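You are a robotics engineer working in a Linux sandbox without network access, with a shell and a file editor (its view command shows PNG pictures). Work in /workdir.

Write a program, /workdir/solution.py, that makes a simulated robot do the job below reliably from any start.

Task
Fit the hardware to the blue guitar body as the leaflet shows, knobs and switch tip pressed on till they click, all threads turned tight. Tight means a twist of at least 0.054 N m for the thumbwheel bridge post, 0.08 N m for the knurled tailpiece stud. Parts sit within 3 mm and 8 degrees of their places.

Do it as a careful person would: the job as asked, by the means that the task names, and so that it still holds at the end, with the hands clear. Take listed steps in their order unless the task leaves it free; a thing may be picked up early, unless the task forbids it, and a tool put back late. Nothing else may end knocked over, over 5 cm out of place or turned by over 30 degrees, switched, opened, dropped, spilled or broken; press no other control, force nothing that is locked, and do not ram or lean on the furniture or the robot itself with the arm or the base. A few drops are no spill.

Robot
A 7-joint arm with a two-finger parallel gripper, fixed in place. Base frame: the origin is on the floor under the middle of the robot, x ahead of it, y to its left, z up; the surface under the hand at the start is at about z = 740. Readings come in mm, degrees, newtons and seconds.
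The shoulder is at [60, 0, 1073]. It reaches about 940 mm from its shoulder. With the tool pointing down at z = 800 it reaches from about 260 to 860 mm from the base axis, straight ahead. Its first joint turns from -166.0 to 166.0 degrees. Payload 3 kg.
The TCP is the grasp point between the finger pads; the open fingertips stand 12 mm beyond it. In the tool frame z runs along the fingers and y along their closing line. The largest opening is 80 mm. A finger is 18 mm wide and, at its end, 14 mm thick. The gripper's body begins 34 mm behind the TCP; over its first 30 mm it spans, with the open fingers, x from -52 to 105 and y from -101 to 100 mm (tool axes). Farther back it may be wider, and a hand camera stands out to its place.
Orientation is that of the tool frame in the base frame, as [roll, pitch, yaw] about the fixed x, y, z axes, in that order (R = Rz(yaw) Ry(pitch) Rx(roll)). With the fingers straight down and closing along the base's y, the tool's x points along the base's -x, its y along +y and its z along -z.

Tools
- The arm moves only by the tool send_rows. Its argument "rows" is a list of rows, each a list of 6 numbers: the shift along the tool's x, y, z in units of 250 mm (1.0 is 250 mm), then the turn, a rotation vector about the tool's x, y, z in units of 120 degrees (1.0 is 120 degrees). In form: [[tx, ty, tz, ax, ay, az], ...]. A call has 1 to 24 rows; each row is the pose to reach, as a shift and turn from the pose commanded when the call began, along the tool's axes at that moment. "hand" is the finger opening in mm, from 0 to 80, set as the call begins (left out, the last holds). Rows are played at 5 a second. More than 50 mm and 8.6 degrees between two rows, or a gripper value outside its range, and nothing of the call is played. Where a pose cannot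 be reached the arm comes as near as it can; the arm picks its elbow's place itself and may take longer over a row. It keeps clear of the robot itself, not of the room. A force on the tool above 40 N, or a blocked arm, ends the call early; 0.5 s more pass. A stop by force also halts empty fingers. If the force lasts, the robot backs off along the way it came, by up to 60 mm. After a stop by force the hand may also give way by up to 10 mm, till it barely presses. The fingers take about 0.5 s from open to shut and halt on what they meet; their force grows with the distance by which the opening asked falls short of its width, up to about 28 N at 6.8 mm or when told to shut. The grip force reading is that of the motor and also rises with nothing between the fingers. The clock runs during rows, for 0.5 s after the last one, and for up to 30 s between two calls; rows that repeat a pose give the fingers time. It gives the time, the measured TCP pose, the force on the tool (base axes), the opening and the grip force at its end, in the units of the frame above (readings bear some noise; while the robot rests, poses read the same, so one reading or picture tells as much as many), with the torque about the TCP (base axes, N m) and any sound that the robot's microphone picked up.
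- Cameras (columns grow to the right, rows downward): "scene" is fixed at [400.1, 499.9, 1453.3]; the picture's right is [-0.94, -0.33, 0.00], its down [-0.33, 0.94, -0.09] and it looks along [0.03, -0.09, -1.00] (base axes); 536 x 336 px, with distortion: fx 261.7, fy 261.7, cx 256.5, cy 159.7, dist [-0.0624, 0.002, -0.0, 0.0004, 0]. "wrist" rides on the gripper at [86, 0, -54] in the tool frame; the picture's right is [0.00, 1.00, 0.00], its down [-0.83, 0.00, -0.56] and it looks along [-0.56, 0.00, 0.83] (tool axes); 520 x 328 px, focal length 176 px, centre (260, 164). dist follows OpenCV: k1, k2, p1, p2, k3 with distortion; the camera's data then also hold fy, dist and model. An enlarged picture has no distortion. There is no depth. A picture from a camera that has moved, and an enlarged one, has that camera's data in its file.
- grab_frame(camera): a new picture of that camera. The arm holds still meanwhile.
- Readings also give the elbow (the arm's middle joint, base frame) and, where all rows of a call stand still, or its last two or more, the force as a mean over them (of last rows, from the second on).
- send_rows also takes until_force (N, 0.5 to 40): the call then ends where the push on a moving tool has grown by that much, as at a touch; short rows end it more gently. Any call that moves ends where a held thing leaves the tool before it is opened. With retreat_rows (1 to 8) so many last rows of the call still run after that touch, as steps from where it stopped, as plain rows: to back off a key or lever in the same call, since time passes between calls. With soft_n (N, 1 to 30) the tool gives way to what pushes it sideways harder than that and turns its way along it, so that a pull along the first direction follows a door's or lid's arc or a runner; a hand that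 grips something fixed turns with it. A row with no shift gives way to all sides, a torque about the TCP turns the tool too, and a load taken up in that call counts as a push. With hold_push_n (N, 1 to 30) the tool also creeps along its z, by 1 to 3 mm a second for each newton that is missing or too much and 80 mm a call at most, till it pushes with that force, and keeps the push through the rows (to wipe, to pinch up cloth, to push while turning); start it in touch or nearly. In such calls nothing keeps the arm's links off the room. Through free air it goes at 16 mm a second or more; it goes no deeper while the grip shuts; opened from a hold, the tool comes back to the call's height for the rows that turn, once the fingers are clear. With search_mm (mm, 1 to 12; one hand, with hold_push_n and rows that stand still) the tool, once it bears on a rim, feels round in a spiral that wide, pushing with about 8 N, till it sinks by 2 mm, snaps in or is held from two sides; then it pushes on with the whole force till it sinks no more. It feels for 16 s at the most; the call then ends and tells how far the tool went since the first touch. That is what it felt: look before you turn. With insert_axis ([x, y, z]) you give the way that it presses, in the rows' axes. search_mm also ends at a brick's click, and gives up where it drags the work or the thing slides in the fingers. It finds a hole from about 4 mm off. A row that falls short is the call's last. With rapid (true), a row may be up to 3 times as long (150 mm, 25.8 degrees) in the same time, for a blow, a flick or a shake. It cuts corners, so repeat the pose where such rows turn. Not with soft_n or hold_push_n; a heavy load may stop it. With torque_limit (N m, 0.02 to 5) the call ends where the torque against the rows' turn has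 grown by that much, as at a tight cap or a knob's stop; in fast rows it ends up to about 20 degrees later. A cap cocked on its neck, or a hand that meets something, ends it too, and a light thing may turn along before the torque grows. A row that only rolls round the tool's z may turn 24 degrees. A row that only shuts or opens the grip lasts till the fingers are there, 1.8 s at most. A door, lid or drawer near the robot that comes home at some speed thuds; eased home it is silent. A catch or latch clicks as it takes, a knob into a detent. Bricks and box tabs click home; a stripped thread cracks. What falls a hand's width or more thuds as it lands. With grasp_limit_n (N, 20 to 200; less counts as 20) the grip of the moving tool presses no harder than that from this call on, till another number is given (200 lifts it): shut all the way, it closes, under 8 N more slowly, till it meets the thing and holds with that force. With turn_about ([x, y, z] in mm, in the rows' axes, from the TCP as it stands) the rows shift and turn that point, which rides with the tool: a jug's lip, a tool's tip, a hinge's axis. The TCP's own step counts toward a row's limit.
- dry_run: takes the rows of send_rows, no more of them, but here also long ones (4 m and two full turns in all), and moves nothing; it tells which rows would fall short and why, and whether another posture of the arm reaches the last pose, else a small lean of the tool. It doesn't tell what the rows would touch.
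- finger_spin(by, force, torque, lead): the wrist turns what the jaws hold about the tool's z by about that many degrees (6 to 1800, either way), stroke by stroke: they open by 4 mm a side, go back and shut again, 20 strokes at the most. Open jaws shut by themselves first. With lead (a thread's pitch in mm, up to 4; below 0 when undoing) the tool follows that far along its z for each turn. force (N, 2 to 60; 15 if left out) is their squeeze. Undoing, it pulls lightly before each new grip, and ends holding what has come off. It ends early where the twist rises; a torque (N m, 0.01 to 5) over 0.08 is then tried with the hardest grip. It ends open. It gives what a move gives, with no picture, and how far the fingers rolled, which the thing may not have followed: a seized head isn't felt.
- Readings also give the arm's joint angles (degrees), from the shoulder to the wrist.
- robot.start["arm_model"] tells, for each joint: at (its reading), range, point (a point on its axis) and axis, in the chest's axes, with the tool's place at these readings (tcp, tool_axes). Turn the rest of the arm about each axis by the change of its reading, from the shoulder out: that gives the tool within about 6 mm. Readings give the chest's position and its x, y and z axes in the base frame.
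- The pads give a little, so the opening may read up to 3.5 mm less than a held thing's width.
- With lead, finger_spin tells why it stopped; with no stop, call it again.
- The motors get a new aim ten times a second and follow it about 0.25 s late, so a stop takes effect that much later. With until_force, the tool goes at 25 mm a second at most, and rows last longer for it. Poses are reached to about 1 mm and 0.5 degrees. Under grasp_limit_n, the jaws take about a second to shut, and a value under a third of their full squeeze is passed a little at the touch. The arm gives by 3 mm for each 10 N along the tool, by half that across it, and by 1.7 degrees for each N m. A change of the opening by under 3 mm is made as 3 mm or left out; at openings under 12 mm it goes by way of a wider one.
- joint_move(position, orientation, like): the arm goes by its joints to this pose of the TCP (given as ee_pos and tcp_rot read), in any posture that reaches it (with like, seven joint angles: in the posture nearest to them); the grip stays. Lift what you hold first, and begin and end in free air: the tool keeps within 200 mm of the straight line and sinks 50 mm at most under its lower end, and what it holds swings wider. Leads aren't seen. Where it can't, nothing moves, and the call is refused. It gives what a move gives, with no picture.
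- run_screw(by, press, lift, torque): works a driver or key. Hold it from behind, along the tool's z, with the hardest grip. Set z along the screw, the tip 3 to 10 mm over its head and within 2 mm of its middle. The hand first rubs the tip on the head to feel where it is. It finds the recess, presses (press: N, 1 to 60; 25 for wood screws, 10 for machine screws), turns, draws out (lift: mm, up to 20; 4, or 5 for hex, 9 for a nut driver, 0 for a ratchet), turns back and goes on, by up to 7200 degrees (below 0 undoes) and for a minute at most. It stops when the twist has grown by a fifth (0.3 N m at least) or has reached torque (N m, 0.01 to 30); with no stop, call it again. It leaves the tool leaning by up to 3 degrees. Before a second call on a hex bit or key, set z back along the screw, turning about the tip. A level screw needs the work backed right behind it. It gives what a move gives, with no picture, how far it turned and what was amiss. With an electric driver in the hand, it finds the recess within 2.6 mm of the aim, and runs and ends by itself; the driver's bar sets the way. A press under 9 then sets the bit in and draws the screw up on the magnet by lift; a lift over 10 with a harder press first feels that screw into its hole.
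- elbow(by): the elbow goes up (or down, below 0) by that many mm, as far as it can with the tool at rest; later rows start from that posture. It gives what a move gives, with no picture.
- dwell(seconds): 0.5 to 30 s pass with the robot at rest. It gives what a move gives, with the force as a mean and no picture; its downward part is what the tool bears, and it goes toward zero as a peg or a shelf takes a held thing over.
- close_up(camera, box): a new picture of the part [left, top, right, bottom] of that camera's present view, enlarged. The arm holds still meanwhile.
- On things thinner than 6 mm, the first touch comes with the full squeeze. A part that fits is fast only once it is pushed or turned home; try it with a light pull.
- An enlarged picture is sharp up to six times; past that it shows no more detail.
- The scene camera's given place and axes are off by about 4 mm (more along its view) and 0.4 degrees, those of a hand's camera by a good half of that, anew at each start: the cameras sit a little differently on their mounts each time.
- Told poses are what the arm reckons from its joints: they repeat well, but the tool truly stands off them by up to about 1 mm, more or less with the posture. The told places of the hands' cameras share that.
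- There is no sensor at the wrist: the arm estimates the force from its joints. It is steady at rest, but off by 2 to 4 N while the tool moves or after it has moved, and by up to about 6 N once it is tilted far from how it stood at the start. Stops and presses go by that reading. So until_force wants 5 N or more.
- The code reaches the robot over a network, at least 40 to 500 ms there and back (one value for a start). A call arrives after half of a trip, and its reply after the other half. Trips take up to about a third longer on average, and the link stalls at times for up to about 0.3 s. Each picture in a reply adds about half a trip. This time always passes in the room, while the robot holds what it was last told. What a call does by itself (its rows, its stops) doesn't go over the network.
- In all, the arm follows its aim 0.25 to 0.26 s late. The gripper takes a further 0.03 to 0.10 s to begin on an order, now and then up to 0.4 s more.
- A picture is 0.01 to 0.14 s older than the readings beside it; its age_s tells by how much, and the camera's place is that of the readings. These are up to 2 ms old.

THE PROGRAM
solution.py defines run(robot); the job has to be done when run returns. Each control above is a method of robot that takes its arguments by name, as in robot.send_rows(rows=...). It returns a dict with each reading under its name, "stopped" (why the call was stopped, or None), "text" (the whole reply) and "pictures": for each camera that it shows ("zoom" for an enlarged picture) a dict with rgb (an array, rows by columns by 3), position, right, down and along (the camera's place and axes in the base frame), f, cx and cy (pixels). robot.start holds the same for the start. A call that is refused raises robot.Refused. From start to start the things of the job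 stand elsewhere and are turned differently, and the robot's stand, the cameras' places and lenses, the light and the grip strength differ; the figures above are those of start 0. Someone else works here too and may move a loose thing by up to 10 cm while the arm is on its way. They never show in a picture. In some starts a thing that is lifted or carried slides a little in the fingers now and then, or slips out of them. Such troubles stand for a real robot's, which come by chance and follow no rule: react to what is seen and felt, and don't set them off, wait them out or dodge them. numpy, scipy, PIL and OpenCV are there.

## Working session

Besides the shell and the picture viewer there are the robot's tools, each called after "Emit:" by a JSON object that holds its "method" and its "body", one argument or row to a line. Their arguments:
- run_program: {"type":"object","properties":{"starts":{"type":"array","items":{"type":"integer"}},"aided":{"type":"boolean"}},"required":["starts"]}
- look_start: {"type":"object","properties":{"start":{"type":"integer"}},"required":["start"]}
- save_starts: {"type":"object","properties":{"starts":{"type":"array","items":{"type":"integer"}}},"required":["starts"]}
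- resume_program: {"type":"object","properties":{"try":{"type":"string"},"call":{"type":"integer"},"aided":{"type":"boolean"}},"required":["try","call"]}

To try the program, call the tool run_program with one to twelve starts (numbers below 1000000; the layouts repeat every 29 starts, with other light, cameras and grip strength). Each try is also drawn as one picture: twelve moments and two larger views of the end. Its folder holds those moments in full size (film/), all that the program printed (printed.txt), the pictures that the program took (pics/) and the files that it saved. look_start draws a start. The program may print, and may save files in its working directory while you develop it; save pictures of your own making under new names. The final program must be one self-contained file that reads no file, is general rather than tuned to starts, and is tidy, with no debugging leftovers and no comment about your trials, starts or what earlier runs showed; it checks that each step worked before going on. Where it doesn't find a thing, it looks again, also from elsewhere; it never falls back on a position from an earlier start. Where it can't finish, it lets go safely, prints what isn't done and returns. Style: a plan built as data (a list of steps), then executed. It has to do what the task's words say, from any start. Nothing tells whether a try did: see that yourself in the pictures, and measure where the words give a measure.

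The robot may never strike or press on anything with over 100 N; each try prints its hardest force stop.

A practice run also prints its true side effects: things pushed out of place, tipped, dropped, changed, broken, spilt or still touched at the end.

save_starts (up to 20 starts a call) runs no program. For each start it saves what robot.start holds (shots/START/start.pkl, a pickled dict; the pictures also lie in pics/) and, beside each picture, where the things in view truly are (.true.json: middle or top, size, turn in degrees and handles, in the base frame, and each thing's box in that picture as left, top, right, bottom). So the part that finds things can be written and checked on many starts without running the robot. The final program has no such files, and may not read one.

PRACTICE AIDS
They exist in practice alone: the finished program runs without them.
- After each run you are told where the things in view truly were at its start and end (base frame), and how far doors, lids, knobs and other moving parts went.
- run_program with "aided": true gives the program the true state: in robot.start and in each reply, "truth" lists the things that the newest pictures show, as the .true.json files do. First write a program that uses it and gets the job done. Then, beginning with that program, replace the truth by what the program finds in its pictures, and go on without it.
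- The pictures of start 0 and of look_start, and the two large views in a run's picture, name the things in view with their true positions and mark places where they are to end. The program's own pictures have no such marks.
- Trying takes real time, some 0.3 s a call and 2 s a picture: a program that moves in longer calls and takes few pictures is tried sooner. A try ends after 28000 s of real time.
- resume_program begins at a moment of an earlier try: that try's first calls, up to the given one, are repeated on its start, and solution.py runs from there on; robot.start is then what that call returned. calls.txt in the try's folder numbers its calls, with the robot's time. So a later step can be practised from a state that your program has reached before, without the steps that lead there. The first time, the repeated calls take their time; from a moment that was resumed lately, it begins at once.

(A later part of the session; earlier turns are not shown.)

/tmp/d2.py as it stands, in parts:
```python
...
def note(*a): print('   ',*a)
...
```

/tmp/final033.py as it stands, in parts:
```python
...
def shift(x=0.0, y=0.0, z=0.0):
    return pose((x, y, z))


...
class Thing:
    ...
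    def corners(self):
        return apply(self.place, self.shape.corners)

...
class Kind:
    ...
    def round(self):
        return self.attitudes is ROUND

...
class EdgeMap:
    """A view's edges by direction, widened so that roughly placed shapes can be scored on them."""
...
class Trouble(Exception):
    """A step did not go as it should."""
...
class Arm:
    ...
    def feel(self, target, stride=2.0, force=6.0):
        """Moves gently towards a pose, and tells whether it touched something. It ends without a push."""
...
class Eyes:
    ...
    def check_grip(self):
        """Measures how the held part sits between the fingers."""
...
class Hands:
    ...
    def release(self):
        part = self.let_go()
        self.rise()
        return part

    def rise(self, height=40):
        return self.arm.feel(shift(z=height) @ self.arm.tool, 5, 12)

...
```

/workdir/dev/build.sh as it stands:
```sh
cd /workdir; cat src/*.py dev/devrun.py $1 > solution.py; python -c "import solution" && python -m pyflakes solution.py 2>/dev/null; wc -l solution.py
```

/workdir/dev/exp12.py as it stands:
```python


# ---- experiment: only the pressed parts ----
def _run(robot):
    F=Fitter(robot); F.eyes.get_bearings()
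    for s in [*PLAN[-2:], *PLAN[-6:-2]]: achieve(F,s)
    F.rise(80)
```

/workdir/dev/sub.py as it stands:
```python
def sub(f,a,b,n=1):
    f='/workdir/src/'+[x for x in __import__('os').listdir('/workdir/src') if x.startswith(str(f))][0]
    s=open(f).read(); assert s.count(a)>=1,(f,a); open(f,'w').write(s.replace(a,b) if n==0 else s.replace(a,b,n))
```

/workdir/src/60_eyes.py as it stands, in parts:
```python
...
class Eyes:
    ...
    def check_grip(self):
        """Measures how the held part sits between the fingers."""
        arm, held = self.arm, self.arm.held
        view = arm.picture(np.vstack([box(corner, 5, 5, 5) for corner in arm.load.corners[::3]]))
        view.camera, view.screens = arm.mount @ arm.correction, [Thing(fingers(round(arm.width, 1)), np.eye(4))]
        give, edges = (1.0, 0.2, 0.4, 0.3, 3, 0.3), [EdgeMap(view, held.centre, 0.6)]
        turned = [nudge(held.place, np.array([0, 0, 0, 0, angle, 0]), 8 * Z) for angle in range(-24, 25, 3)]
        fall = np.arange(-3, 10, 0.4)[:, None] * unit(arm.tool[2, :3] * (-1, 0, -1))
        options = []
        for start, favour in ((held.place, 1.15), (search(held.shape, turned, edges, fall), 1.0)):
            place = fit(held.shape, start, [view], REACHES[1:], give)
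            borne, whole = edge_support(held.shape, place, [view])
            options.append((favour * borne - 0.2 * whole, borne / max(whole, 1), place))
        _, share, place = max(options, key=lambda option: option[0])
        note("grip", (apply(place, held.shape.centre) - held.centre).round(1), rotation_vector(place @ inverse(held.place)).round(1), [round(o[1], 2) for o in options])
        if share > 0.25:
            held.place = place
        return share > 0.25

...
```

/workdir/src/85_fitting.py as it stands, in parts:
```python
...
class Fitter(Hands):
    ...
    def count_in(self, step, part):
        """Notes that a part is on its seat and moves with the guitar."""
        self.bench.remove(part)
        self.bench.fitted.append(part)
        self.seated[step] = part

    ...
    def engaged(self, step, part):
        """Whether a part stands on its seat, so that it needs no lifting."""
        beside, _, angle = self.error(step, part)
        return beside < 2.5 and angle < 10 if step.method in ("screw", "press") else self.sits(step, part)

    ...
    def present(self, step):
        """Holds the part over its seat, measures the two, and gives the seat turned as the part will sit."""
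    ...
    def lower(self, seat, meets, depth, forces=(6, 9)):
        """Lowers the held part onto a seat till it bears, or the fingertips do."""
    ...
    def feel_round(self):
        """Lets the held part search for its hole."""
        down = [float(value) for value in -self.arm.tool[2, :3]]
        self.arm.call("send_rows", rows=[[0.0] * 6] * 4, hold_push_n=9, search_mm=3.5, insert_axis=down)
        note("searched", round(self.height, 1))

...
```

```bash
cd /workdir; cat src/80_hands.py src/90_plan.py; cat src/50_arm.py
```

```text
# ---------------------------------------------------------------------------
# Taking parts up and putting them down.
# ---------------------------------------------------------------------------

class Hands:
    """Finds loose parts, takes them up and puts them down."""

    def __init__(self, robot):
        self.arm, self.bench = Arm(robot), Bench()
        self.eyes = Eyes(self.arm, self.bench)
        self.hold, self.whim = None, 0.0
        self.tried, self.last_seen = collections.Counter(), {}

    def planner(self, *without):
        return Planner(self.arm, self.bench, without, self.whim)

    def find(self, kind):
        """Picks out a loose part of a kind and measures how it lies, or gives None if it is not where it was.

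        A part that has got onto the guitar comes first, since it may be in the way there.
        """
        bench = self.bench
        if bench.missing(kind) > 0 and (kind.name in self.last_seen or not self.loose(kind)):
            self.eyes.seek(kind, self.last_seen.pop(kind.name, None))
        if not self.loose(kind):
            bench.decoys.clear()
            raise Trouble(f"no {kind.name} can be found")
        part = min(self.loose(kind), key=lambda part: (
            part.centre[2] < bench.top - 6, self.tried[part] // 3, tilt_of(part.place)))
        self.tried[part] += 1
        with contextlib.suppress(Unreachable):
            if self.eyes.inspect(part):
                return part
        bench.decoys.append(part)
        return self.lose(part)

    def loose(self, kind):
        return [part for part in self.bench.loose if part.name == kind.name]

    def lose(self, part):
        print(f"The {part.name} is not where it was.")
        self.bench.remove(part)
        self.last_seen[part.name] = part.centre

    def lying_on(self, part):
        """A loose part that would be lifted along with this one, or None."""
        points = apply(part.place, part.shape.at)
        for other in self.neighbours(part, 0):
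            covered = (Relief([other], TABLE).under(points) > points[:, 2] + 3).mean()
            if covered > 0.02 and other.centre[2] > part.centre[2]:
                return other
        return None

    def neighbours(self, part, apart):
        """The loose parts that may come within a distance of this one, the nearest first."""
        def distance(other):
            return np.linalg.norm(other.centre - part.centre) - other.shape.radius - part.shape.radius
        others = (other for other in self.bench.loose if other is not part)
        return sorted((other for other in others if distance(other) < apart), key=distance)

    def make_room(self, part, seats):
        """Takes away what lies on a part or is in the hand's way, or else pushes the part into the open."""
        over, others = self.lying_on(part), self.neighbours(part, 100)
        culprits = [over] if over else (other for other in others if self.planner(part, other).grasp(part, seats))
        if any(map(self.set_aside, culprits)):
            return
        if shoving := self.planner(part).shoving(part):
            self.push(part, *shoving)
        elif not any(map(self.set_aside, others)):
            raise Trouble(f"there is no way to grip the {part.name}")

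    def set_aside(self, part):
        """Puts a part elsewhere, and tells whether it is gone from its place."""
        if not self.eyes.inspect(part):
            self.lose(part)
        elif not self.lying_on(part) and (grasp := self.planner(part).grasp(part)):
            self.pick(part, grasp)
            self.park(grasp.parking)
        return part not in self.bench.loose

    def pick(self, part, grasp):
        arm, planned = self.arm, part.place
        note("pick", part.name, round(tilt_of(part.place)), "w", grasp.hold.width, grasp.hold.at, grasp.opening, "cost", round(grasp.cost, 1), "tool", grasp.tool[2, :3].round(2), "held", grasp.held.place[:3, 2].round(2), grasp.held.place[:3, 3].round(1), "park", grasp.parking and round(tilt_of(grasp.parking.place)))
        arm.travel(pose(APPROACH * grasp.away) @ grasp.tool, grasp.joints, self.bench.airspace())
        arm.grip(grasp.opening)
        if not self.eyes.glance(part):
            raise Trouble(f"the {part.name} does not show under the fingers")
        tool = part.place @ inverse(planned) @ grasp.tool
        arm.slide(pose(32 * grasp.away) @ tool, 15)
        for force in (6, 8):
            if not arm.feel(pose(-2 * grasp.grounded * grasp.away) @ tool, 2.5, force) or arm.off(tool) < 2.5:
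                break
        else:
            raise Trouble(f"the fingers met something on their way to the {part.name}")
        offset = (inverse(arm.tool) @ tool)[:3, 3] * (1, 0, 1)
        self.close_on(part, pose(offset) @ grasp.held.place, grasp.hold, 5 if grasp.parking else 2.5)
        if arm.feel(shift(z=30) @ arm.tool, 4, 14):
            self.release()
            raise Trouble(f"the {part.name} is stuck")

    def close_on(self, part, place, hold, slack=2.5):
        """Shuts the fingers on a part at a place in the tool's frame. Askew, it may be wider by the slack."""
        self.arm.grip(0)
        if not max(hold.width - 4, 1) < self.arm.width < hold.width + slack:
            raise Trouble(f"the fingers did not get a proper hold of the {part.name}")
        self.bench.remove(part)
        self.arm.held, self.hold = Thing(part.shape, place, part.name), hold

    def push(self, part, tool, joints, stroke):
        """Rolls or shoves a part with a stroke of the shut fingertips."""
        arm = self.arm
        note("push", part.name, part.place[2, :3].round(2), stroke[-1].round(), tool[:3, 2].round(2))
        arm.travel(shift(z=33) @ tool, joints, self.bench.airspace())
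        arm.grip(0)
        arm.feel(tool, 2)
        arm.follow([pose(offset) @ arm.tool for offset in stroke])
        way = stroke[-1] * (1, 1, 0)
        part.place = pose(way - 9.5 * unit(way)) @ part.place
        self.rise()
        arm.grip(80)

    def park(self, station):
        """Puts the held part down."""
        arm = self.arm
        arm.travel(shift(z=25) @ station.place @ inverse(arm.held.place), station.joints, self.bench.airspace())
        self.eyes.check_grip()
        tool = station.place @ inverse(arm.held.place)
        arm.slide(shift(z=8) @ tool, 10)
        arm.feel(shift(z=-5) @ tool, 1.5)
        self.release()

    def let_go(self):
        """Opens the fingers, and gives the part that they held."""
        part, self.arm.held = self.arm.load, None
        self.bench.loose.append(part)
        self.arm.grip(release_opening(self.hold.width))
        return part

    def release(self):
        part = self.let_go()
        self.rise()
        return part

    def rise(self, height=40):
        return self.arm.feel(shift(z=height) @ self.arm.tool, 5, 12)

    def come_clear(self, on_the_spot=False):
        """Gets the hand empty and up, from wherever a step was broken off."""
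        arm = self.arm
        if not arm.held:
            arm.grip(arm.width + 6)
        stuck = arm.tool[2, 3] < TABLE + 130 and self.rise()
        if arm.held and not stuck:
            station = None if on_the_spot else self.resting_place()
            if station:
                return self.park(station)
            arm.feel(shift(z=TABLE - arm.tool[2, 3]) @ arm.tool, 3)
        if arm.held:
            self.release()

    def resting_place(self):
        """A place near by where the held part can be put down without turning it far, or None."""
        arm, planner = self.arm, self.planner()
        pitch = np.degrees(np.arctan2(arm.held.place[0, 2], -arm.held.place[2, 2]))
        tilts = {sign * rest for rest in KINDS[arm.held.name].rests for sign in (1, -1)}
        for tilt in sorted(tilts, key=lambda tilt: abs((pitch - tilt + 170) % 360 - 180))[:3]:
            station = planner.parking(arm.held, self.hold, tilt, arm.tool[:3, 3])
            if station:
                return station
        return None


# ---------------------------------------------------------------------------
# The plan, in the leaflet's order.
# ---------------------------------------------------------------------------

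STUD_THREAD = Thread(pitch=1.25, tight=0.08, running=STUD_HOLDS[0], running_height=18.5, knurl=14.8, knurl_height=15.5)
POST_THREAD = Thread(pitch=0.8, tight=0.054, running=POST_HOLDS[0], running_height=23.3, knurl=16.7, knurl_height=13.8)

PLAN = [
    Step("black humbucker", BRIDGE_CAVITY, "lay", meets=0, home=-18),
    Step("cream humbucker", NECK_CAVITY, "lay", meets=0, home=-18),
    Step("ring", BRIDGE_CAVITY, "lay", meets=9.5, home=0, around="black humbucker"),
    Step("ring", NECK_CAVITY, "lay", meets=9.5, home=0, around="cream humbucker"),
    *[Step("stud", seat, "screw", meets=0, home=-8.7, thread=STUD_THREAD) for seat in STUD_BUSHINGS],
    *[Step("post", seat, "screw", meets=0, home=-7, thread=POST_THREAD) for seat in POST_BUSHINGS],
    Step("bridge", (-48.5, 0), "lay", meets=17, home=5),
    Step("tailpiece", (-95.5, 0), "hook", meets=15, home=1.6),
    *[Step("gold knob", seat, "press", meets=12, home=1.7) for seat in VOLUME_SHAFTS],
    *[Step("black knob", seat, "press", meets=12, home=1.7) for seat in TONE_SHAFTS],
    Step("washer", SWITCH, "lay", meets=18, home=0),
    Step("tip", SWITCH, "press", meets=18, home=9.5),
]
EASILY_SHIFTED = "ring", "bridge", "tailpiece"
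ATTEMPTS = 7
MISHAPS = Trouble, ArithmeticError, LookupError, ValueError, cv2.error


def recover(fitter, trouble, attempt):
    """Frees the hand after a mishap and, if mishaps go on, looks at everything afresh."""
    for effort in range(4):
        print(f"Trouble: {trouble}.")
        if isinstance(trouble, Dropped):
            fitter.lose(trouble.part)
        try:
            fitter.come_clear(on_the_spot=effort > 1)
            return fitter.eyes.start_afresh() if attempt in (2, 4) else fitter.eyes.measure_guitar()
        except MISHAPS as further:
            trouble = further


def achieve(fitter, step):
    """Carries out a step, trying again after mishaps, and tells whether it is done."""
    for attempt in range(ATTEMPTS):
        fitter.whim = 0.7 * attempt
        try:
            fitter.carry_out(step)
            return True
        except MISHAPS as trouble:
            recover(fitter, trouble, attempt)
    return False


def recheck(fitter, step):
    """Fits a part again if later work has shifted it."""
    with contextlib.suppress(*MISHAPS):
        fitter.check_again(step)
    return step in fitter.done or achieve(fitter, step)


def run(robot):
    fitter = Fitter(robot)
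    try:
        fitter.eyes.get_bearings()
        if all(achieve(fitter, step) for step in PLAN):
            all(recheck(fitter, step) for step in PLAN if step.part in EASILY_SHIFTED)
    except MISHAPS as trouble:
        print(f"Trouble: {trouble}.")
    with contextlib.suppress(*MISHAPS):
        if fitter.arm.held:
            fitter.come_clear(on_the_spot=True)
        fitter.rise(80)
    undone = [step.part for step in PLAN if step not in fitter.done]
    print(f"Not done: {', '.join(undone)}." if undone else "All the hardware is fitted.")


# ---------------------------------------------------------------------------
# The arm and its hand camera.
# ---------------------------------------------------------------------------

class Trouble(Exception):
    """A step did not go as it should."""


class Unreachable(Trouble):
    """The arm cannot get to a pose safely."""


class Dropped(Trouble):
    """A part has left the fingers."""

    def __init__(self, part):
        super().__init__(f"the {part.name} slipped out of the fingers")
        self.part = part


def upright(yaw, pitch=0.0):
    """The tool pointing down with its camera side towards yaw; a positive pitch raises the camera."""
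    return turn(Z, yaw) @ turn(X, 180) @ turn(Y, pitch)


class Kinematics:
    """The arm's joints, from the model that the robot gives."""

    def __init__(self, start):
        model = start["arm_model"]
        chest = pose(start["chest position"], np.transpose(start["chest axes"]))
        self.rest = np.array(model["at"], float)
        self.low, self.high = np.transpose(model["range"])
        self.points, self.axes = apply(chest, model["point"]), unit(np.array(model["axis"]) @ chest[:3, :3].T)
        self.tool = chest @ pose(model["tcp"], Rotation.from_matrix(np.transpose(model["tool_axes"])).as_matrix())

    def forward(self, joints):
        """The tool's pose, and a point and the direction of each joint's axis."""
        turns = Rotation.from_rotvec(self.axes * (joints - self.rest)[:, None], degrees=True).as_matrix()
        chain, points, axes = np.eye(4), np.empty((7, 3)), np.empty((7, 3))
        for k, (point, axis, rotation) in enumerate(zip(self.points, self.axes, turns)):
            points[k], axes[k] = apply(chain, point), chain[:3, :3] @ axis
            chain = chain @ pose(point - rotation @ point, rotation)
        return chain @ self.tool, points, axes

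    def solve(self, target, joints, tidy=0.0, margin=4.0):
        """Joint angles for a tool pose, starting from the given ones; tidy pulls the elbow upright."""
        low, high = self.low + margin, self.high - margin
        joints = np.clip(np.array(joints, float), low, high)
        for step in range(60):
            tool, points, axes = self.forward(joints)
            error = np.r_[target[:3, 3] - tool[:3, 3], 4 * rotation_vector(target @ inverse(tool))]
            settling = tidy and step < 25
            if np.linalg.norm(error) < 0.5 and not settling:
                return joints
            jacobian = np.vstack([np.radians(np.cross(axes, tool[:3, 3] - points)).T, 4 * axes.T])
            room = np.minimum(joints - low, high - joints)
            outward = (joints - (low + high) / 2) * (jacobian.T @ error) > 0
            free = np.where((room < 1e-6) & outward, 1e-3, 1.0)
            solver = (jacobian * free).T @ np.linalg.inv((jacobian * free) @ jacobian.T + 0.05 * np.eye(6))
            change = solver @ error
            if settling:
                wish = np.sign((low + high) / 2 - joints) * 0.5 * np.maximum(22 - room, 0)
                wish[2] -= tidy * joints[2]
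                change += wish - solver @ (jacobian @ wish)
            joints = np.clip(joints + change * min(1.0, 25 / np.abs(change).max()), low, high)
        return None

    def postures(self, target, at_a_pinch=False):
        """Ways to hold the tool at a pose with the elbow up. At a pinch, close to the shoulder, it may swing out."""
        wrist = target[:3, 3] - 207 * target[:3, 2] - self.points[0]
        if np.linalg.norm(wrist) > 820:
            return
        facing = heading(wrist)
        roll = facing - heading((swing(target[:3, 2], -Z) @ target)[:3, 0]) + 180
        steep = angle_between(target[:3, 2], -Z) > 30
        close = at_a_pinch and bool(np.hypot(np.hypot(*wrist[:2]) - 88, wrist[2]) < 240)
        for swivel, twist in [(0, 0)] + steep * [(0, 80), (0, -80)] + close * [(90, -70), (-90, 70)]:
            last = (roll - twist / 2 - self.low[6] + 16) % 360 + self.low[6] - 16
            seed = [facing - swivel, 25 + abs(swivel) / 6, swivel, 105 + abs(swivel) / 2, twist, 50, last]
            joints = self.solve(target, seed, tidy=0 if swivel else 0.5)
            if joints is not None and joints[1] > -45 and (np.abs(joints - seed)[[0, 2]] < (70, 60)).all():
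                yield joints


def finger_section(z):
    """A finger's half width, and how far its inner and outer side lie behind its pad."""
    heights = (-34, -22.5, -5.4, -5.3, 9.9, 12)
    return [np.interp(z, heights, values) for values in
            ((10.7, 10.7, 8.8, 8.8, 8.8, 6.2), (16.2, 16.2, 7, 0, 0, 0), (24.2, 24.2, 14.6, 14.6, 13.4, 13.3))]


@functools.cache
def finger_points(opening):
    """Points all over both fingers, in the tool's frame."""
    heights = [12, 9.9, 6, 2, -2, -5.3, -9, -13, -17, -22.5, -28, -34]
    return np.array([(x, side * (opening / 2 + y), z)
                     for z, half, inner, outer in zip(heights, *finger_section(heights))
                     for x in np.linspace(-half, half, 7) for y in np.linspace(inner, outer, 5) for side in (1, -1)])


def in_fingers_way(points, opening, closed):
    """Whether any of the points (tool frame) lies at the palm, or where the fingers pass as they close."""
    (x, y, _), z = np.abs(points).T, points[:, 2]
    half, inner, outer = finger_section(z)
    swept = (z < 12.7) & (x < half + 0.7) & (y > closed / 2 + inner + 0.6) & (y < opening / 2 + outer + 1)
    return (swept | (z < -30)).any()


def hand_points():
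    """Points over the gripper's body and its camera, in the tool's frame."""
    points = []
    for half, profile in ((101, [(-33, -105), (-33, -34), (33, -34), (33, -105)]),
                          (60, [(-52, -135), (-52, -46), (-33, -46)]),
                          (60, [(33, -38), (88, -46), (105, -56), (105, -105)])):
        for a, b in zip(profile, profile[1:]):
            line = np.linspace(a, b, int(np.hypot(*np.subtract(a, b)) / 10) + 2)
            points += [(x, y, z) for x, z in line for y in np.linspace(-half, half, half // 5 + 1)]
    return np.array(points + [(x, y, z) for x in (-33, 0, 33) for y in (-101, 101) for z in range(-44, -105, -10)])


HAND_POINTS = hand_points()
PALM = Shape([(slab(rectangle(66, 202), -40, -34), None)], spacing=50)
HOP = np.array([50, 25, 25, 35, 30, 25, 130])
RISES = 0, 15, 30, 45, 60, 80, 100, 130, 160, 200, 250, 320
Stop = collections.namedtuple("Stop", "tool joints")


class Arm:
    """Moves the tool clear of the bench's things, and takes pictures."""

    def __init__(self, robot):
        self.robot, self.reading = robot, robot.start
        self.lens = View.of(robot.start["pictures"]["wrist"])
        self.mount = inverse(self.tool) @ self.lens.camera
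        self.correction = np.eye(4)
        self.kinematics = Kinematics(robot.start)
        self.held, self.clicked = None, False

    @property
    def joints(self):
        return np.array(self.reading["joint angles"])

    @property
    def tool(self):
        return pose(self.reading["ee_pos"],
                    Rotation.from_euler("xyz", self.reading["tcp_rot"], degrees=True).as_matrix())

    @property
    def width(self):
        return max(self.reading["width"], 0.0)

    @property
    def load(self):
        """The held part where it is now."""
        return self.held.moved(self.tool)

    def call(self, control, **arguments):
        """Runs a control, and notices when the held part is lost in it."""
        before = self.width
        try:
            self.reading = getattr(self.robot, control)(**arguments)
        except self.robot.Refused as refusal:
            raise Unreachable(f"{control} was refused: {refusal}") from None
        self.clicked |= any(sound in str(self.reading.get("heard")) for sound in ("snap", "click"))
        if self.held and self.width < 0.7:
            lost, self.held = self.load, None
            raise Dropped(lost)
        if self.held and self.width < before - 2.5:
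            raise Trouble(f"the {self.held.name} has turned in the fingers")
        return self.reading

    @staticmethod
    def line(start, end, stride=45.0, sweep=8.0):
        """Evenly spaced poses from start (left out) to end."""
        offset, rotation = end[:3, 3] - start[:3, 3], rotation_vector(inverse(start) @ end)
        count = int(max(1, np.ceil(np.linalg.norm(offset) / stride), np.ceil(np.linalg.norm(rotation) / sweep)))
        return [pose(offset * k / count) @ start @ turn(rotation, k / count) for k in range(1, count + 1)]

    def follow(self, poses, **options):
        """Plays the poses as rows, and tells whether that was cut short."""
        for first in range(0, len(poses), 24):
            steps = [inverse(self.tool) @ target for target in poses[first:first + 24]]
            rows = [[*map(float, step[:3, 3] / 250), *map(float, rotation_vector(step) / 120)] for step in steps]
            if self.call("send_rows", rows=rows, **options)["stopped"]:
                return True
        return False

    def slide(self, target, stride=30.0, **options):
        self.follow(self.line(self.tool, target, stride), **options)
        self.expect(target)

    def feel(self, target, stride=2.0, force=6.0):
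        """Moves gently towards a pose, and tells whether it touched something. It ends without a push."""
        way = unit((target - self.tool)[:3, 3])
        touched = self.follow(self.line(self.tool, target, stride), until_force=force)
        short = way @ (target - self.tool)[:3, 3]
        if not touched and short > 1.0:
            self.follow([pose((0.3 - short) * way) @ self.tool])
        return touched

    def roll(self, degrees, opening, pace=8):
        """Sets the fingers, then rolls the tool by pace degrees a row, about the held part's axis or its own."""
        options = {"turn_about": [*map(float, self.held.centre[:2]), 0.0]} if self.held else {}
        for _ in range(3):
            start, angles = self.tool, np.linspace(0, degrees, min(int(abs(degrees) / pace) + 2, 24))
            rows = [[0.0, 0.0, 0.0, 0.0, 0.0, float(angle / 120)] for angle in angles]
            if not self.call("send_rows", rows=rows, hand=float(opening), **options)["stopped"]:
                return
            degrees -= (rotation_vector(inverse(start) @ self.tool)[2] - degrees / 2 + 180) % 360 - 180 + degrees / 2
        raise Trouble(f"the wrist was stopped ({self.reading['stopped']})")

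    def off(self, target):
        return np.linalg.norm((self.tool - target)[:3, 3])

    def expect(self, target):
        error = inverse(target) @ self.tool
        if np.linalg.norm(error[:3, 3]) > 6 or np.linalg.norm(rotation_vector(error)) > 4:
            raise Trouble(f"the arm fell short ({self.reading['stopped']})")

    def grip(self, opening):
        self.call("send_rows", rows=[[0.0] * 6], hand=float(np.clip(opening, 0, 80)))

    def clear(self, relief, joints, room=0.0):
        """Whether the hand, what it holds and the forearm stay over the relief in a posture."""
        tool, pivots, _ = self.kinematics.forward(joints)
        links = np.vstack([np.linspace(tool[:3, 3] - 165 * tool[:3, 2], tool[:3, 3] - 215 * tool[:3, 2], 3),
                           np.linspace(pivots[4], pivots[3], 8)])
        if relief.gap(links, 50) < 60:
            return False
        points = [HAND_POINTS, box(np.zeros(3), 9, self.width / 2 + 14, 12), box(np.zeros(3), 9, self.width / 2, 12)]
        if self.held:
            points.append(apply(self.held.place, self.held.shape.at[::7]))
        return not room or relief.gap(apply(tool, np.vstack(points)), 12) > room

    def posture(self, target, relief, room=0.0, at_a_pinch=False):
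        """The nearest safe posture for a tool pose, or None."""
        postures = [joints for joints in self.kinematics.postures(target, at_a_pinch)
                    if self.clear(relief, joints, room)]
        return min(postures, key=lambda joints: np.abs(joints - self.joints).sum() + 2 * abs(joints[2]), default=None)

    def lifted(self, stop, height):
        """A stop (a tool pose with its posture) raised to a height, if the arm gets that high."""
        tool = shift(z=max(height - stop.tool[2, 3], 0)) @ stop.tool
        joints = self.kinematics.solve(tool, stop.joints, margin=0)
        return stop if joints is None else Stop(tool, joints)

    def leg(self, first, last, stride, height):
        """Stops from one (left out) to another, evenly spaced in the joints, that keep the tool up at a height."""
        count = int((np.abs(last.joints - first.joints) / stride).max()) + 1
        return [self.lifted(Stop(self.kinematics.forward(joints)[0], joints), height)
                for joints in np.linspace(first.joints, last.joints, count + 1)[1:-1]] + [last]

    def route(self, target, joints, relief):
        """The lowest clear way to a pose: its first stop, stops to carry a part through, and stops to swing through."""
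        low = min(self.tool[2, 3], target[2, 3]) if self.held else max(self.tool[2, 3], target[2, 3])
        ends = Stop(self.tool, self.joints), Stop(target, joints)
        rooms = (8 + 0.6 * abs(self.held.centre[0]), 8) if self.held else (15,)
        shoulder = self.kinematics.points[0]
        about = heading(target[:3, 3] - shoulder) - heading(self.tool[:3, 3] - shoulder)
        for room, height in itertools.product(rooms, low + np.array(RISES)):
            first, last = (self.lifted(stop, height) for stop in (ends if height == low else (first, last)))
            ways = [([], self.leg(first, last, HOP, height))]
            over = pose(last.tool[:3, 3], (turn(Z, about) @ first.tool)[:3, :3])
            over = Stop(over, self.kinematics.solve(over, first.joints + about * np.eye(7)[0]))
            if self.held and over.joints is not None and np.abs([first.joints, over.joints])[:, (2, 4)].max() < 35:
                ways.insert(0, (self.leg(first, over, HOP / 5, height), self.leg(over, last, HOP, height)))
            for carried, swung in ways:
                if all(self.clear(relief, between, room)
                       for a, b in itertools.pairwise(stop.joints for stop in (first, *carried, *swung))
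                       for between in np.linspace(a, b, int(np.abs(b - a).max() / 4) + 2)):
                    return first, carried, swung
        raise Unreachable("there is no clear way")

    def travel(self, target, joints, relief):
        """Goes up, across and down to a pose. A held part is taken across slowly."""
        first, carried, swung = self.route(target, joints, relief)
        if self.off(first.tool) > 1:
            self.slide(first.tool)
        if carried:
            self.follow([row for a, b in itertools.pairwise([first, *carried])
                         for row in self.line(a.tool, b.tool, 35)])
            self.expect(carried[-1].tool)
        for stop in swung:
            self.swing_to(*stop)
        if swung[-1].tool[2, 3] > target[2, 3] + 0.5:
            self.slide(target)

    def swing_to(self, target, joints):
        """Goes to a pose by the joints or, where the robot will not, in a straight line."""
        angles = Rotation.from_matrix(target[:3, :3]).as_euler("xyz", degrees=True)
        try:
            self.call("joint_move", position=target[:3, 3].tolist(), orientation=angles.tolist(), like=joints.tolist())
        except Unreachable:
            self.follow(self.line(self.tool, target, 30, 5))
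        self.expect(target)

    def pixels(self, tool, points):
        self.lens.camera = tool @ self.mount @ self.correction
        return self.lens.project(np.asarray(points, float))[0]

    def picture(self, points=None):
        """A hand camera picture, enlarged round the given points."""
        self.call("dwell", seconds=0.5)
        screens = [Thing(fingers(round(self.width, 1)), self.tool), Thing(PALM, self.tool)]
        screens += [self.load] if self.held else []
        if points is None:
            return View.of(self.robot.grab_frame(camera="wrist")["pictures"]["wrist"], self.correction, screens)
        pixels = np.clip(self.pixels(self.tool, points), 0, self.lens.size)
        half = np.clip((np.ptp(pixels, axis=0) / self.lens.size).max(), 1 / 6, 0.98) * self.lens.size / 2
        middle = np.clip((pixels.min(0) + pixels.max(0)) / 2, half, self.lens.size - half)
        frame = [int(round(v)) for v in (*(middle - half), *(middle + half))]
        return View.of(self.robot.close_up(camera="wrist", box=frame)["pictures"]["zoom"], self.correction, screens)

    def with_eye(self, eye, attitude):
        """The tool pose of the given attitude that has the camera at an eye point."""
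        return pose(eye - apply(attitude, self.mount[:3, 3]), attitude[:3, :3])

    def look_from(self, eye, points, relief):
        """A picture of the points from an eye point, or from as near to it as the arm gets."""
        inward = unit((self.kinematics.points[0] - eye) * (1, 1, 0))
        for back, up in ((0, 0), (40, 0), (0, 60), (90, 0), (90, 60), (150, 30), (220, 60), (-80, 40)):
            options = []
            for yaw, pitch in itertools.product(range(0, 360, 10), (15, 34, 50)):
                tool = self.with_eye(eye + back * inward + up * Z, upright(yaw, pitch))
                pixels = self.pixels(tool, points)
                beyond = max(-pixels.min(), (pixels - self.lens.size * (1, 0.66)).max(), 0)
                frame = (np.ptp(pixels, axis=0) / self.lens.size).max() * self.lens.size
                spread = np.sqrt(frame.prod() / cv2.contourArea(cv2.convexHull(np.float32(pixels))))
                effort = np.linalg.norm(rotation_vector(inverse(self.tool) @ tool))
                options.append((beyond / 100 + spread + effort / 600, tool))
            options.sort(key=lambda option: option[0])
            for _, tool in options[:24]:
                joints = self.posture(tool, relief, 15)
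                if joints is not None:
                    self.travel(tool, joints, relief)
                    return self.picture(points)
        raise Unreachable("the camera cannot get there")
```

```bash
cd /workdir; cat src/25_kinds.py; cat dev/sum.sh dev/stops.sh dev/devrun.py; grep -n "tip\|lowered\|searched\|pressed" runs/036_start242/notes.txt | head -40
```

```text
def leanings(*tilts):
    """Attitudes of a round part: for each tilt, a group with that tilt in all directions."""
    return [[turn(Z, yaw) @ turn(Y, tilt)
             for yaw in np.linspace(0, 360, int(14 * np.sin(np.radians(tilt))) + 1, endpoint=False)] for tilt in tilts]


def headings(*rolls, symmetric=True):
    """Attitudes of a long part: for each roll about its long axis, groups with the yaws of half a turn."""
    return [[turn(Z, first + yaw) @ turn(Y, roll) for yaw in range(0, 180, 6)]
            for roll in rolls for first in ((0,) if symmetric and roll % 180 == 0 else (0, 180))]


ROUND = leanings(0, 25, 49, 70, 90, 120, 150, 180)


@dataclass(eq=False)
class Hold:
    """A way to grip a part: a point of it that lies between the pads, so far beyond the TCP.

    The spins are the ways round that the hand may stand. A final hold also suits the part's seat. A rolled one is for
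    a long part that lies on its side or on its back.
    """

    at: tuple
    width: float
    depth: float
    spins: tuple = tuple(range(0, 360, 15))
    cost: float = 0.0
    final: bool = True
    rolled: float = 0.0


def crosswise(height, width, depth, offsets, steady=40):
    """Holds across a long part, at and beside its middle. Those within the steady distance are final."""
    return [Hold((0, y, height), width, depth, (90, 270), abs(y) / 20, abs(y) <= steady)
            for y in sorted({0, *offsets, *np.negative(offsets)})]


def edgewise(width, depth, offsets, up):
    """Holds on the top and the underside of a long part that lies on either side, so far up from its middle."""
    return [Hold((-side * up, y, width / 2), width, depth, (90, 270), abs(y) / 20, False, side * 90)
            for side in (1, -1) for y in sorted({*offsets, *np.negative(offsets)})]


BRIDGE_HOLDS = [*crosswise(6.5, 14, 9.5, (10, 20, 29), 10), *edgewise(12.6, 7.5, (0, 10, 20), 0),
                *edgewise(9, 3, (40,), 4.5)]
TAILPIECE_HOLDS = [*crosswise(5, 17.7, 9.5, (5, 10, 20), 5), *edgewise(12, 5, (0, 10, 20), 2)]
HUMBUCKER_HOLDS = [*crosswise(24, 37.5, 7.5, (9, 18)),
                   Hold((0, 0, 24), 69.5, 7.5, (0, 180), cost=1), Hold((0, 0, 13), 69.5, 3, (0, 180), cost=2)]
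RING_HOLDS = [*crosswise(4, 49, 9.8, (12, 24, 34)),
              *[Hold((x, 0, 4), 4.5, 9.8, (90, 270), cost=1) for x in (-22.25, 22.25)],
              *[Hold((0, y, 4), 9.3, 9.8, (0, 180), cost=1) for y in (-40.85, 40.85)]]
KNOB_HOLDS = [Hold((0, 0, 7), 24.8, 7.5), Hold((0, 0, 10), 24.8, 7.5, cost=0.5)]
STUD_HOLDS = [Hold((0, 0, 20.4), 14.8, 3.6), Hold((0, 0, 20.4), 14.8, 7.5, cost=0.3),
              Hold((0, 0, 15), 14.8, 3.6, cost=0.6)]
POST_HOLDS = [Hold((0, 0, 18), 4, 7.5), Hold((0, 0, 20.5), 4, 7.5, cost=0.5), Hold((0, 0, 20.5), 4, 9, cost=0.9),
              Hold((0, 0, 10), 16.7, 6.5, cost=1.5)]


@dataclass(eq=False)
class Kind:
    """A sort of part: how it looks, how it may lie, how it is held and at which tilts it can be let go."""

    name: str
    count: int
    shape: Shape
    attitudes: list
    holds: list
    rests: tuple = (0,)

    @property
    def round(self):
        return self.attitudes is ROUND

    @property
    def yaws(self):
        """The ways round in which it fits."""
        return range(0, 360, 15) if self.round else (0,) if self.name == "tailpiece" else (0, 180)

    def area(self):
        """About how many square mm it covers."""
        spots = lattice((55, 55, 0), 1.0)
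        return float(self.shape.hides(spots - 9 * Z, np.array([3000, 0, 9000])).sum())

    def length(self):
        """About how many mm of its edges show."""
        return self.shape.length[self.shape.visible_edges(np.array([60, 0, 150]))].sum()


KINDS = {kind.name: kind for kind in [
    Kind("cream humbucker", 1, humbucker("cream"), headings(0, 20, 180, 90), HUMBUCKER_HOLDS, (0, 30, 90, 112)),
    Kind("black humbucker", 1, humbucker("black"), headings(0, 20, 180, 90), HUMBUCKER_HOLDS, (0, 30, 90, 112)),
    Kind("ring", 2, pickup_ring(), headings(0), RING_HOLDS),
    Kind("tailpiece", 1, tailpiece(), headings(0, 180, 270, 90, symmetric=False), TAILPIECE_HOLDS),
    Kind("bridge", 1, bridge(), headings(0, 30, 151, 90), BRIDGE_HOLDS),
    Kind("washer", 1, switch_washer(), ROUND, [Hold((0, 0, 0.8), 33.8, 9.7)]),
    Kind("gold knob", 2, knob("amber"), ROUND, KNOB_HOLDS, (0, 22, 90, 180)),
    Kind("black knob", 2, knob("black"), ROUND, KNOB_HOLDS, (0, 22, 90, 180)),
    Kind("stud", 2, tailpiece_stud(), ROUND, STUD_HOLDS, (0, 90, 120, 180)),
    Kind("post", 2, bridge_post(), ROUND, POST_HOLDS, (49, 62, 120)),
    Kind("tip", 1, switch_tip(), ROUND, [Hold((0, 0, 9), 10, 6), Hold((0, 0, 12), 10, 7.5, cost=0.5)], (0, 90)),
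]}
BATCHES = [list(group) for _, group in itertools.groupby(KINDS.values(), lambda kind: (kind.round, kind.area > 400))]
#!/bin/sh
# sum.sh RUN : one line per start with steps reached and troubles
for d in $(ls -d /workdir/runs/$1_start* | sort -V); do
 echo "== ${d##*/} $(grep -E 'END' $d/notes.txt) stops40: $(grep -c 'passed its limit' $d/mycalls.txt)"
 awk '/STEP/{s=$5} /PRINT|CRASH/{n=$1" "$2; $1=$2=$3=$4=""; printf "  %s s%s%s\n", n, s, $0}' $d/notes.txt | sed 's/  */ /g; s/Trouble: //' | cut -c1-130 | head -${2:-12}
done
#!/bin/sh
# stops.sh RUN : context of each 40 N stop
for d in /workdir/runs/$1_start*; do for n in $(grep -n "passed its limit" $d/mycalls.txt | cut -d: -f1); do echo "== ${d##*/}"; sed -n "$((n-2)),$((n))p" $d/mycalls.txt | sed -E 's/cpu[0-9.]+ //; s/send_rows //; s/stopped in (row [0-9]+).*/\1/' | cut -c1-170; awk -v n=$n '{k=substr($1,2)+0; if (k>n-12 && k<n+3) print}' $d/notes.txt | cut -c1-140; done; done


# ---- dev only ----
import resource, pickle, time, traceback
_S={}
def _fmt(a):
    if isinstance(a,(tuple,list)): return '('+' '.join(map(_fmt,a))+')'
    if isinstance(a,np.ndarray): return '['+' '.join('%g'%v for v in a.ravel())+']'
    return '%g'%a if isinstance(a,(float,np.floating)) else str(a)
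def note(*a):
    s=_S.get('spy')
    if s: s.f.write('#%d p%d t%.0f '%(s.n,len(s.pics),s.last['t'])+' '.join(map(_fmt,a))+'\n'); s.f.flush()
_print=print
def print(*a): note('PRINT',*a); _print(*a)
class Spy:
    def __init__(s,robot):
        s._r=robot; s.start=robot.start; s.Refused=robot.Refused; s.pics=[]; s.last=robot.start; s.n=0; s.f=open('notes.txt','w'); s.c=open('mycalls.txt','w'); s.states=[]; s.cpu=time.process_time()
    def __getattr__(s,k):
        f=getattr(s._r,k)
        def g(**a):
            cpu=time.process_time()-s.cpu
            try: r=f(**a)
            except s.Refused as e: note('REFUSED',k,str(e)[:60],[round(v) for v in s.last['joint angles']],np.round(a.get('like',[]))); raise
            s.n+=1; s.cpu=time.process_time()
            if 'ee_pos' in r: s.last=r
            q=s.last; b={x:(len(y) if x=='rows' else y) for x,y in a.items() if x not in('position','orientation','like','box','camera')}
            s.c.write(f"#{s.n} t{q['t']:.1f} cpu{cpu:.1f} {k} {b} {q['ee_pos']} {q['tcp_rot']} F{q['contact_force']} w{q['width']} q{[round(v) for v in q['joint angles']]} {r.get('heard') or ''} {(r.get('stopped') or '')[:110]}\n"); s.c.flush()
            if r.get('heard'): note('heard',r['heard'])
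            for p in r.get('pictures',{}).values():
                q=dict(p); q['jpg']=cv2.imencode('.jpg',q.pop('rgb')[...,::-1],[1,97])[1]
                s.pics.append((s.n,q,{k:s.last[k] for k in('ee_pos','tcp_rot','width','joint angles')},_state()))
            return r
        return g
def _state():
    F=_S.get('F')
    if not F or F.bench.mat is None: return None
    b=F.bench; th=lambda L:[(t.name,t.place.copy()) for t in L]
    return dict(mat=(b.mat.place,np.ptp(b.mat.shape.solids[0].points,axis=0)[:2]),guitar=b.guitar,others=[(t.name,t.place.copy(),BOARDS.index(t.shape) if t.name=='board' else -1) for t in b.others],loose=th(b.loose),fitted=th(b.fitted),held=F.arm.held and (F.arm.held.name,F.arm.held.place),corr=F.arm.correction,done=[PLAN.index(k) for k in F.done])
_init,_carry,_run=Fitter.__init__,Fitter.carry_out,run
def _init2(self,robot): _init(self,robot); _S['F']=self
def _carry2(self,step):
    note('STEP',PLAN.index(step),step.part,'rss',resource.getrusage(0).ru_maxrss//1024); _S['spy'].states.append((_S['spy'].n,PLAN.index(step),_state()))
    try: _carry(self,step)
    except Exception as e: note('at' if isinstance(e,Trouble) else 'CRASH '+traceback.format_exc()[-600:],' < '.join(f'{f.name}' for f in traceback.extract_tb(e.__traceback__)[::-1][:5])); raise
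Fitter.__init__,Fitter.carry_out=_init2,_carry2
def run(robot):
    s=_S['spy']=Spy(robot)
    try: _run(s)
    except Exception: note('CRASH',traceback.format_exc()); _print(traceback.format_exc()[-500:])
    finally:
        note('END cpu',round(time.process_time()),'rss',resource.getrusage(0).ru_maxrss//1024); pickle.dump(dict(pics=s.pics,states=s.states,start={a:b for a,b in s.start.items() if a!='pictures'}),open('log.pkl','wb'))
18:#74 p20 t114 found tip [236 -663 748] 0 1.39
25:#108 p26 t204 lowered [0.7 0.3] 2.7
28:#117 p28 t214 STEP 15 tip rss 302
29:#124 p30 t223 inspect tip ([237 -663.5 748.4] 0 [0.72 0.82 1.81])
30:#124 p30 t223 pick tip 0 w 10 (0 0 12) 24 cost 0.9 tool [-0 -0 -1] held [0 0 -1] [0 -0 22.4] park None
34:#147 p34 t258 lowered [1 0.1] 13.9
35:#148 p34 t261 pressed 12.9 False
36:#156 p34 t277 top pressed 1.1 False
37:#159 p34 t283 top pressed 0.9 False
39:#168 p36 t295 confirm tip [2.8 0.2 -4.8] [0.8 0 0] 30 149
41:#177 p38 t312 confirm tip [-2.1 -0 -8.7] [-0.6 1.1 -0] 60 139
43:#184 p40 t322 confirm tip [-1 -3 -4.9] [0.8 -1.1 0] 32 141
45:#184 p40 t322 PRINT Trouble: the tip does not sit as it should.
47:#194 p42 t335 STEP 15 tip rss 302
48:#201 p44 t343 inspect tip None
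49:#201 p44 t343 PRINT The tip is not where it was.
51:#208 p46 t351 confirm tip [-0 -2.9 -6.5] [0.6 -0.3 0] 45 147
52:#220 p49 t366 found tip [370 -565 747] 88 1.57
53:#227 p51 t375 inspect tip ([370.1 -564.2 745] 83 [1.06 0.61 1.65])
55:#227 p51 t375 PRINT Trouble: there is no way to grip the tip.
57:#237 p53 t393 STEP 15 tip rss 302
58:#244 p55 t403 inspect tip ([370.1 -564.2 745.1] 83 [1.02 0.58 1.52])
60:#244 p55 t403 PRINT Trouble: there is no way to grip the tip.
76:#312 p72 t541 inspect tip ([369.5 -565.4 745.5] 91 [1.09 0.88 2.15])
77:#312 p72 t541 STEP 15 tip rss 338
78:#320 p74 t552 inspect tip ([369.5 -565.4 745.1] 90 [1.09 0.87 2.16])
80:#320 p74 t552 PRINT Trouble: there is no way to grip the tip.
82:#331 p76 t572 STEP 15 tip rss 338
83:#339 p78 t583 inspect tip ([369.6 -565.4 745] 90 [1.03 0.8 1.96])
85:#339 p78 t583 PRINT Trouble: there is no way to grip the tip.
101:#404 p95 t717 inspect tip ([370.2 -564 745] 83 [1.06 0.64 1.68])
102:#404 p95 t717 STEP 15 tip rss 342
103:#412 p97 t727 inspect tip ([369.6 -565.4 745] 90 [1.07 0.86 2.11])
105:#412 p97 t727 PRINT Trouble: there is no way to grip the tip.
107:#423 p99 t748 STEP 15 tip rss 342
108:#432 p101 t766 inspect tip ([369.4 -565.3 744.8] 90 [1.06 0.79 1.96])
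110:#432 p101 t766 PRINT Trouble: there is no way to grip the tip.
118:#473 p109 t836 lowered [0.3 -0.1] 3.7
120:#474 p109 t839 pressed 1.7 True
129:#514 p117 t899 lowered [0.3 0.1] 3.8
```

```bash
cd /workdir; grep -h -A4 "STEP 15\|STEP 1[0-3]" /dev/null; for d in runs/034_* runs/035_* runs/036_*; do awk '/STEP/{s=$5} /lowered|searched|pressed/{ if (s==15) {$1=$2=$3=""; printf "%s;", $0}} END{print ""}' $d/notes.txt; done; sed -n 143,150p runs/036_start242/mycalls.txt | cut -c1-260; grep -n "def switch_tip" -A10 src/20_models.py
```

```text
   lowered [0.1 0.1] 16.2;   searched 14;   pressed 9.1 True;
   lowered [-0.7 0.4] 11.3;   pressed 8.7 True;
   lowered [0.6 0.2] 16;   searched 14.1;   pressed 9 True;
   lowered [-0.1 0] 13.5;   pressed 7.9 True;
   lowered [-0.5 -0] 12.2;   pressed 8.1 True;
   lowered [-0.5 -0.1] 13.2;   pressed 7.8 True;
   lowered [0.6 -0.2] 13.1;   pressed 9.1 True;
   lowered [-0.6 -0.2] 10.6;   pressed 10.6 True;
   lowered [0.2 0.5] 10.6;   pressed 10.6 True;
   lowered [-0.2 -0.3] 15.6;   searched 13.3;   pressed 8.9 True;
   lowered [-1.3 0.2] 13.2;   pressed 7.3 True;
   lowered [-0.5 -0.4] 10.1;   pressed 10.1 True;
   lowered [-0.6 0.3] 13.4;   pressed 8.1 True;
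   lowered [-0.5 0] 13;   pressed 7.8 True;
   lowered [1 0.1] 13.9;   pressed 12.9 False;   top pressed 1.1 False;   top pressed 0.9 False;
   lowered [-0.3 0.5] 16.9;   searched 13.1;   pressed 8 True;
   lowered [0.1 0] 15.4;   searched 14.5;   pressed 9.2 True;
#143 t251.4 cpu0.0 dwell {'seconds': 0.5} [327.4, -524.3, 839.7] [-179.8, 0.2, -59.9] F[-2.6, -2.4, -0.2] w8.7 q[-64, 27, 1, 119, 0, 34, -183]  
#144 t251.4 cpu0.0 close_up {} [327.4, -524.3, 839.7] [-179.8, 0.2, -59.9] F[-2.6, -2.4, -0.2] w8.7 q[-64, 27, 1, 119, 0, 34, -183]  
#145 t253.4 cpu0.1 send_rows {'rows': 3, 'until_force': 9} [328.9, -525.6, 829.0] [179.7, 1.5, -59.9] F[-2.6, -2.8, -1.4] w8.7 q[-63, 29, 0, 117, -1, 36, -182]  
#146 t255.4 cpu0.0 send_rows {'rows': 11, 'until_force': 6} [328.9, -525.6, 823.1] [180.0, 2.0, -59.9] F[-1.0, -1.8, -0.5] w8.7 q[-63, 30, 0, 117, -1, 36, -182]  stopped in row 6: the force on the tool changed by as much as was asked; the commanded pose now li
#147 t257.7 cpu0.0 send_rows {'rows': 8, 'until_force': 11} [329.5, -526.9, 820.9] [179.8, 1.7, -59.9] F[-1.3, -2.4, 2.7] w8.7 q[-63, 30, 0, 117, -1, 35, -182]  stopped in row 7: the force on the tool changed by as much as was asked; the commanded pose now lie
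#148 t261.4 cpu0.0 send_rows {'rows': 14, 'until_force': 22} [329.9, -527.1, 819.9] [179.9, 1.5, -59.9] F[-1.5, -1.8, 3.8] w8.7 q[-64, 30, 1, 117, -1, 35, -182]  stopped in row 14: the force on the tool changed by as much as was asked; the commanded pose now l
#149 t263.4 cpu0.0 send_rows {'rows': 1, 'hand': 16.0} [329.9, -527.1, 820.1] [179.9, 1.5, -59.9] F[-1.3, -2.7, -0.9] w16.0 q[-64, 30, 1, 117, -1, 35, -182]  
#150 t265.9 cpu0.0 send_rows {'rows': 8, 'until_force': 12} [329.6, -526.2, 858.3] [179.9, 1.5, -59.9] F[0.1, -2.3, -1.0] w16.0 q[-64, 25, 1, 117, -1, 39, -182]  
59:def switch_tip():
60-    return Shape([(lathe((4.9, 0), (5.05, 13), (4.05, 16.1), (0.5, 17)), "orange")])
61-
62-
63-@functools.lru_cache(maxsize=64)
64-def fingers(opening):
65-    """Both fingers in the tool's frame."""
66-    def bar(*sections):
67-        return np.array([(side * half, y + opening / 2, z) for half, inner, outer, z in sections
68-                         for side in (1, -1) for y in (inner, outer)])
69-    pieces = [(bar((6.2, 0.01, 8.6, 12), (8.7, 0.01, 8.55, 9.9), (8.8, 0.01, 8, -5.3)), "black"),
```

```bash
cd /workdir; cp -r src /tmp/src036; python - <<'E'
exec(open('/workdir/dev/sub.py').read())
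sub(60,"give, edges = (1.0, 0.2, 0.4, 0.3, 3, 0.3), [EdgeMap(view, held.centre, 0.6)]",
"""flat = np.ptp(held.shape.corners[:, 2]) < 3
        give, edges = (1.0 if flat else 0.5, 0.2, 0.4 if flat else 0.7, 0.3, 3, 0.3), [EdgeMap(view, held.centre, 0.6)]""")
sub(85,"""        arm = self.arm
        for _ in range(3 * (part is None)):
            seat = self.present(step)
            self.lower(seat, step.meets, step.home, (6, 11))
            if self.height > step.meets - 3:
                self.feel_round()
            if self.height < step.meets - 3:
                arm.feel(shift(z=step.home - self.height - 9) @ arm.tool, 1, 22)
                note("pressed", round(self.height, 1), arm.clicked)
                part = self.release()
                break
            self.rise(30)
        if part is None:
            raise Trouble(f"the {step.part} does not go onto its shaft")
        if not arm.clicked:
            self.press_from_above(step, part)
        if arm.clicked:
            self.count_in(step, part)
        return part

    def press_from_above(self, step, part):
""","""        part = part or self.put_on_shaft(step)
        if not self.arm.clicked:
            self.press_from_above(step, part)
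        if self.arm.clicked:
            self.count_in(step, part)
        return part

    def put_on_shaft(self, step):
        \"\"\"Pushes the held part down its shaft, and lets go if it has clicked or is seen to stand on the shaft.\"\"\"
        arm = self.arm
        for _ in range(3):
            self.lower(self.present(step), step.meets, step.home, (6, 7))
            if self.height > step.meets - 3:
                self.feel_round()
            if self.height < step.meets - 3:
                arm.feel(shift(z=step.home - self.height - 9) @ arm.tool, 1, 22)
                note("pressed", round(self.height, 1), arm.clicked)
                if arm.clicked or (self.eyes.check_grip() and self.engaged(step, arm.load)):
                    return self.release()
                break
            self.rise(30)
        raise Trouble(f"the {step.part} does not go onto its shaft")

    def press_from_above(self, step, part):
        \"\"\"Presses on a part with the shut fingertips.\"\"\"
""")
E
cat /tmp/t5.py | head -60; grep -n "def switch_washer" -A4 src/20_models.py
```

```text
exec(open('/workdir/dev/lib.py').read())
rows=pickle.load(open('/tmp/rows.pkl','rb')); G=[(1,.2,.4,.3,3,.3),(.5,.2,1,.3,3,.3),(.5,.2,.5,.3,3,.3),(1,.2,1,.3,3,.3),(.3,.2,.6,.3,1.5,.3),(.2,.2,.3,.3,1,.3),(9,9,9,3,9,3)]
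last=None; out=collections.defaultdict(list)
for q in rows:
    if q['pitch']>6 or q['part']=='washer' and q['h']>4 or (q['run'],q['part'])==('036_start242','tip') and 0: continue
    if q['run']!=last: D=tryof(q['run']); last=q['run']
    v=viewof(D,q['kp']); H0=v.state['held'][1]; v.camera=inverse(v.tool)@v.camera; v.screens=[v.screens[0].moved(inverse(v.tool))]; sh=KINDS[q['part']].shape
    if abs(q['g'][2])>1: continue
    P=[fit(sh,H0,[v],REACHES[1:],g) for g in G]
    e=[q['e0']+(p-H0)[0,3] for p in P]
    if q['part']=='tip': print(q['run'],round(q['e0'],1),np.round(e,1),(P[-1]-H0)[:3,3].round(1),rotation_vector(P[-1]@inverse(H0)).round(1))
    if (q['run'],q['part'])!=('036_start242','tip'): out[q['part']].append([q['e0'],*e])
for k,v in out.items(): print(k,len(v),np.sqrt(np.mean(np.square(v),0)).round(2))
55:def switch_washer():
56-    return Shape([(lathe((16.9, 0), (16.9, 1.6)), "cream")], [(level(circle(6.3), 1.6), Z, None)])
57-
58-
59-def switch_tip():
```

```bash
cd /workdir; sh dev/build.sh dev/exp12.py; OMP_NUM_THREADS=1 timeout 500 python /tmp/t5.py 2>&1 | tail -8
```

```text
2724 solution.py
036_start274 0.7 [-0.6  0.4  0.2 -0.1  0.5  0.7 -0.9] [-1.5  0.5 -0.1] [-0.3  1.3 -0. ]
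036_start367 0.3 [0.6 0.4 0.4 0.5 0.4 0.4 0.5] [ 0.2 -0.   0.1] [ 1.2 -0.4 -0. ]
stud 39 [0.57 0.75 0.63 0.66 0.65 0.62 0.6  1.09]
post 29 [0.53 0.68 0.55 0.58 0.56 0.53 0.54 0.9 ]
gold knob 39 [0.42 0.48 0.37 0.4  0.37 0.4  0.42 0.38]
black knob 38 [0.4  0.4  0.31 0.34 0.3  0.35 0.38 0.32]
tip 20 [0.41 0.66 0.35 0.4  0.38 0.38 0.4  0.7 ]
washer 14 [0.92 0.45 0.75 0.6  0.52 0.79 0.82 0.7 ]
```

```bash
cd /workdir; python - <<'E'
exec(open('/workdir/dev/sub.py').read())
sub(60,"""flat = np.ptp(held.shape.corners[:, 2]) < 3
        give, edges = (1.0 if flat else 0.5, 0.2, 0.4 if flat else 0.7, 0.3, 3, 0.3), [EdgeMap(view, held.centre, 0.6)]""",
"give, edges = (0.9, 0.2, 1.0, 0.3, 3, 0.3), [EdgeMap(view, held.centre, 0.6)]")
E
sh dev/build.sh dev/exp12.py
```

```text
2723 solution.py
```

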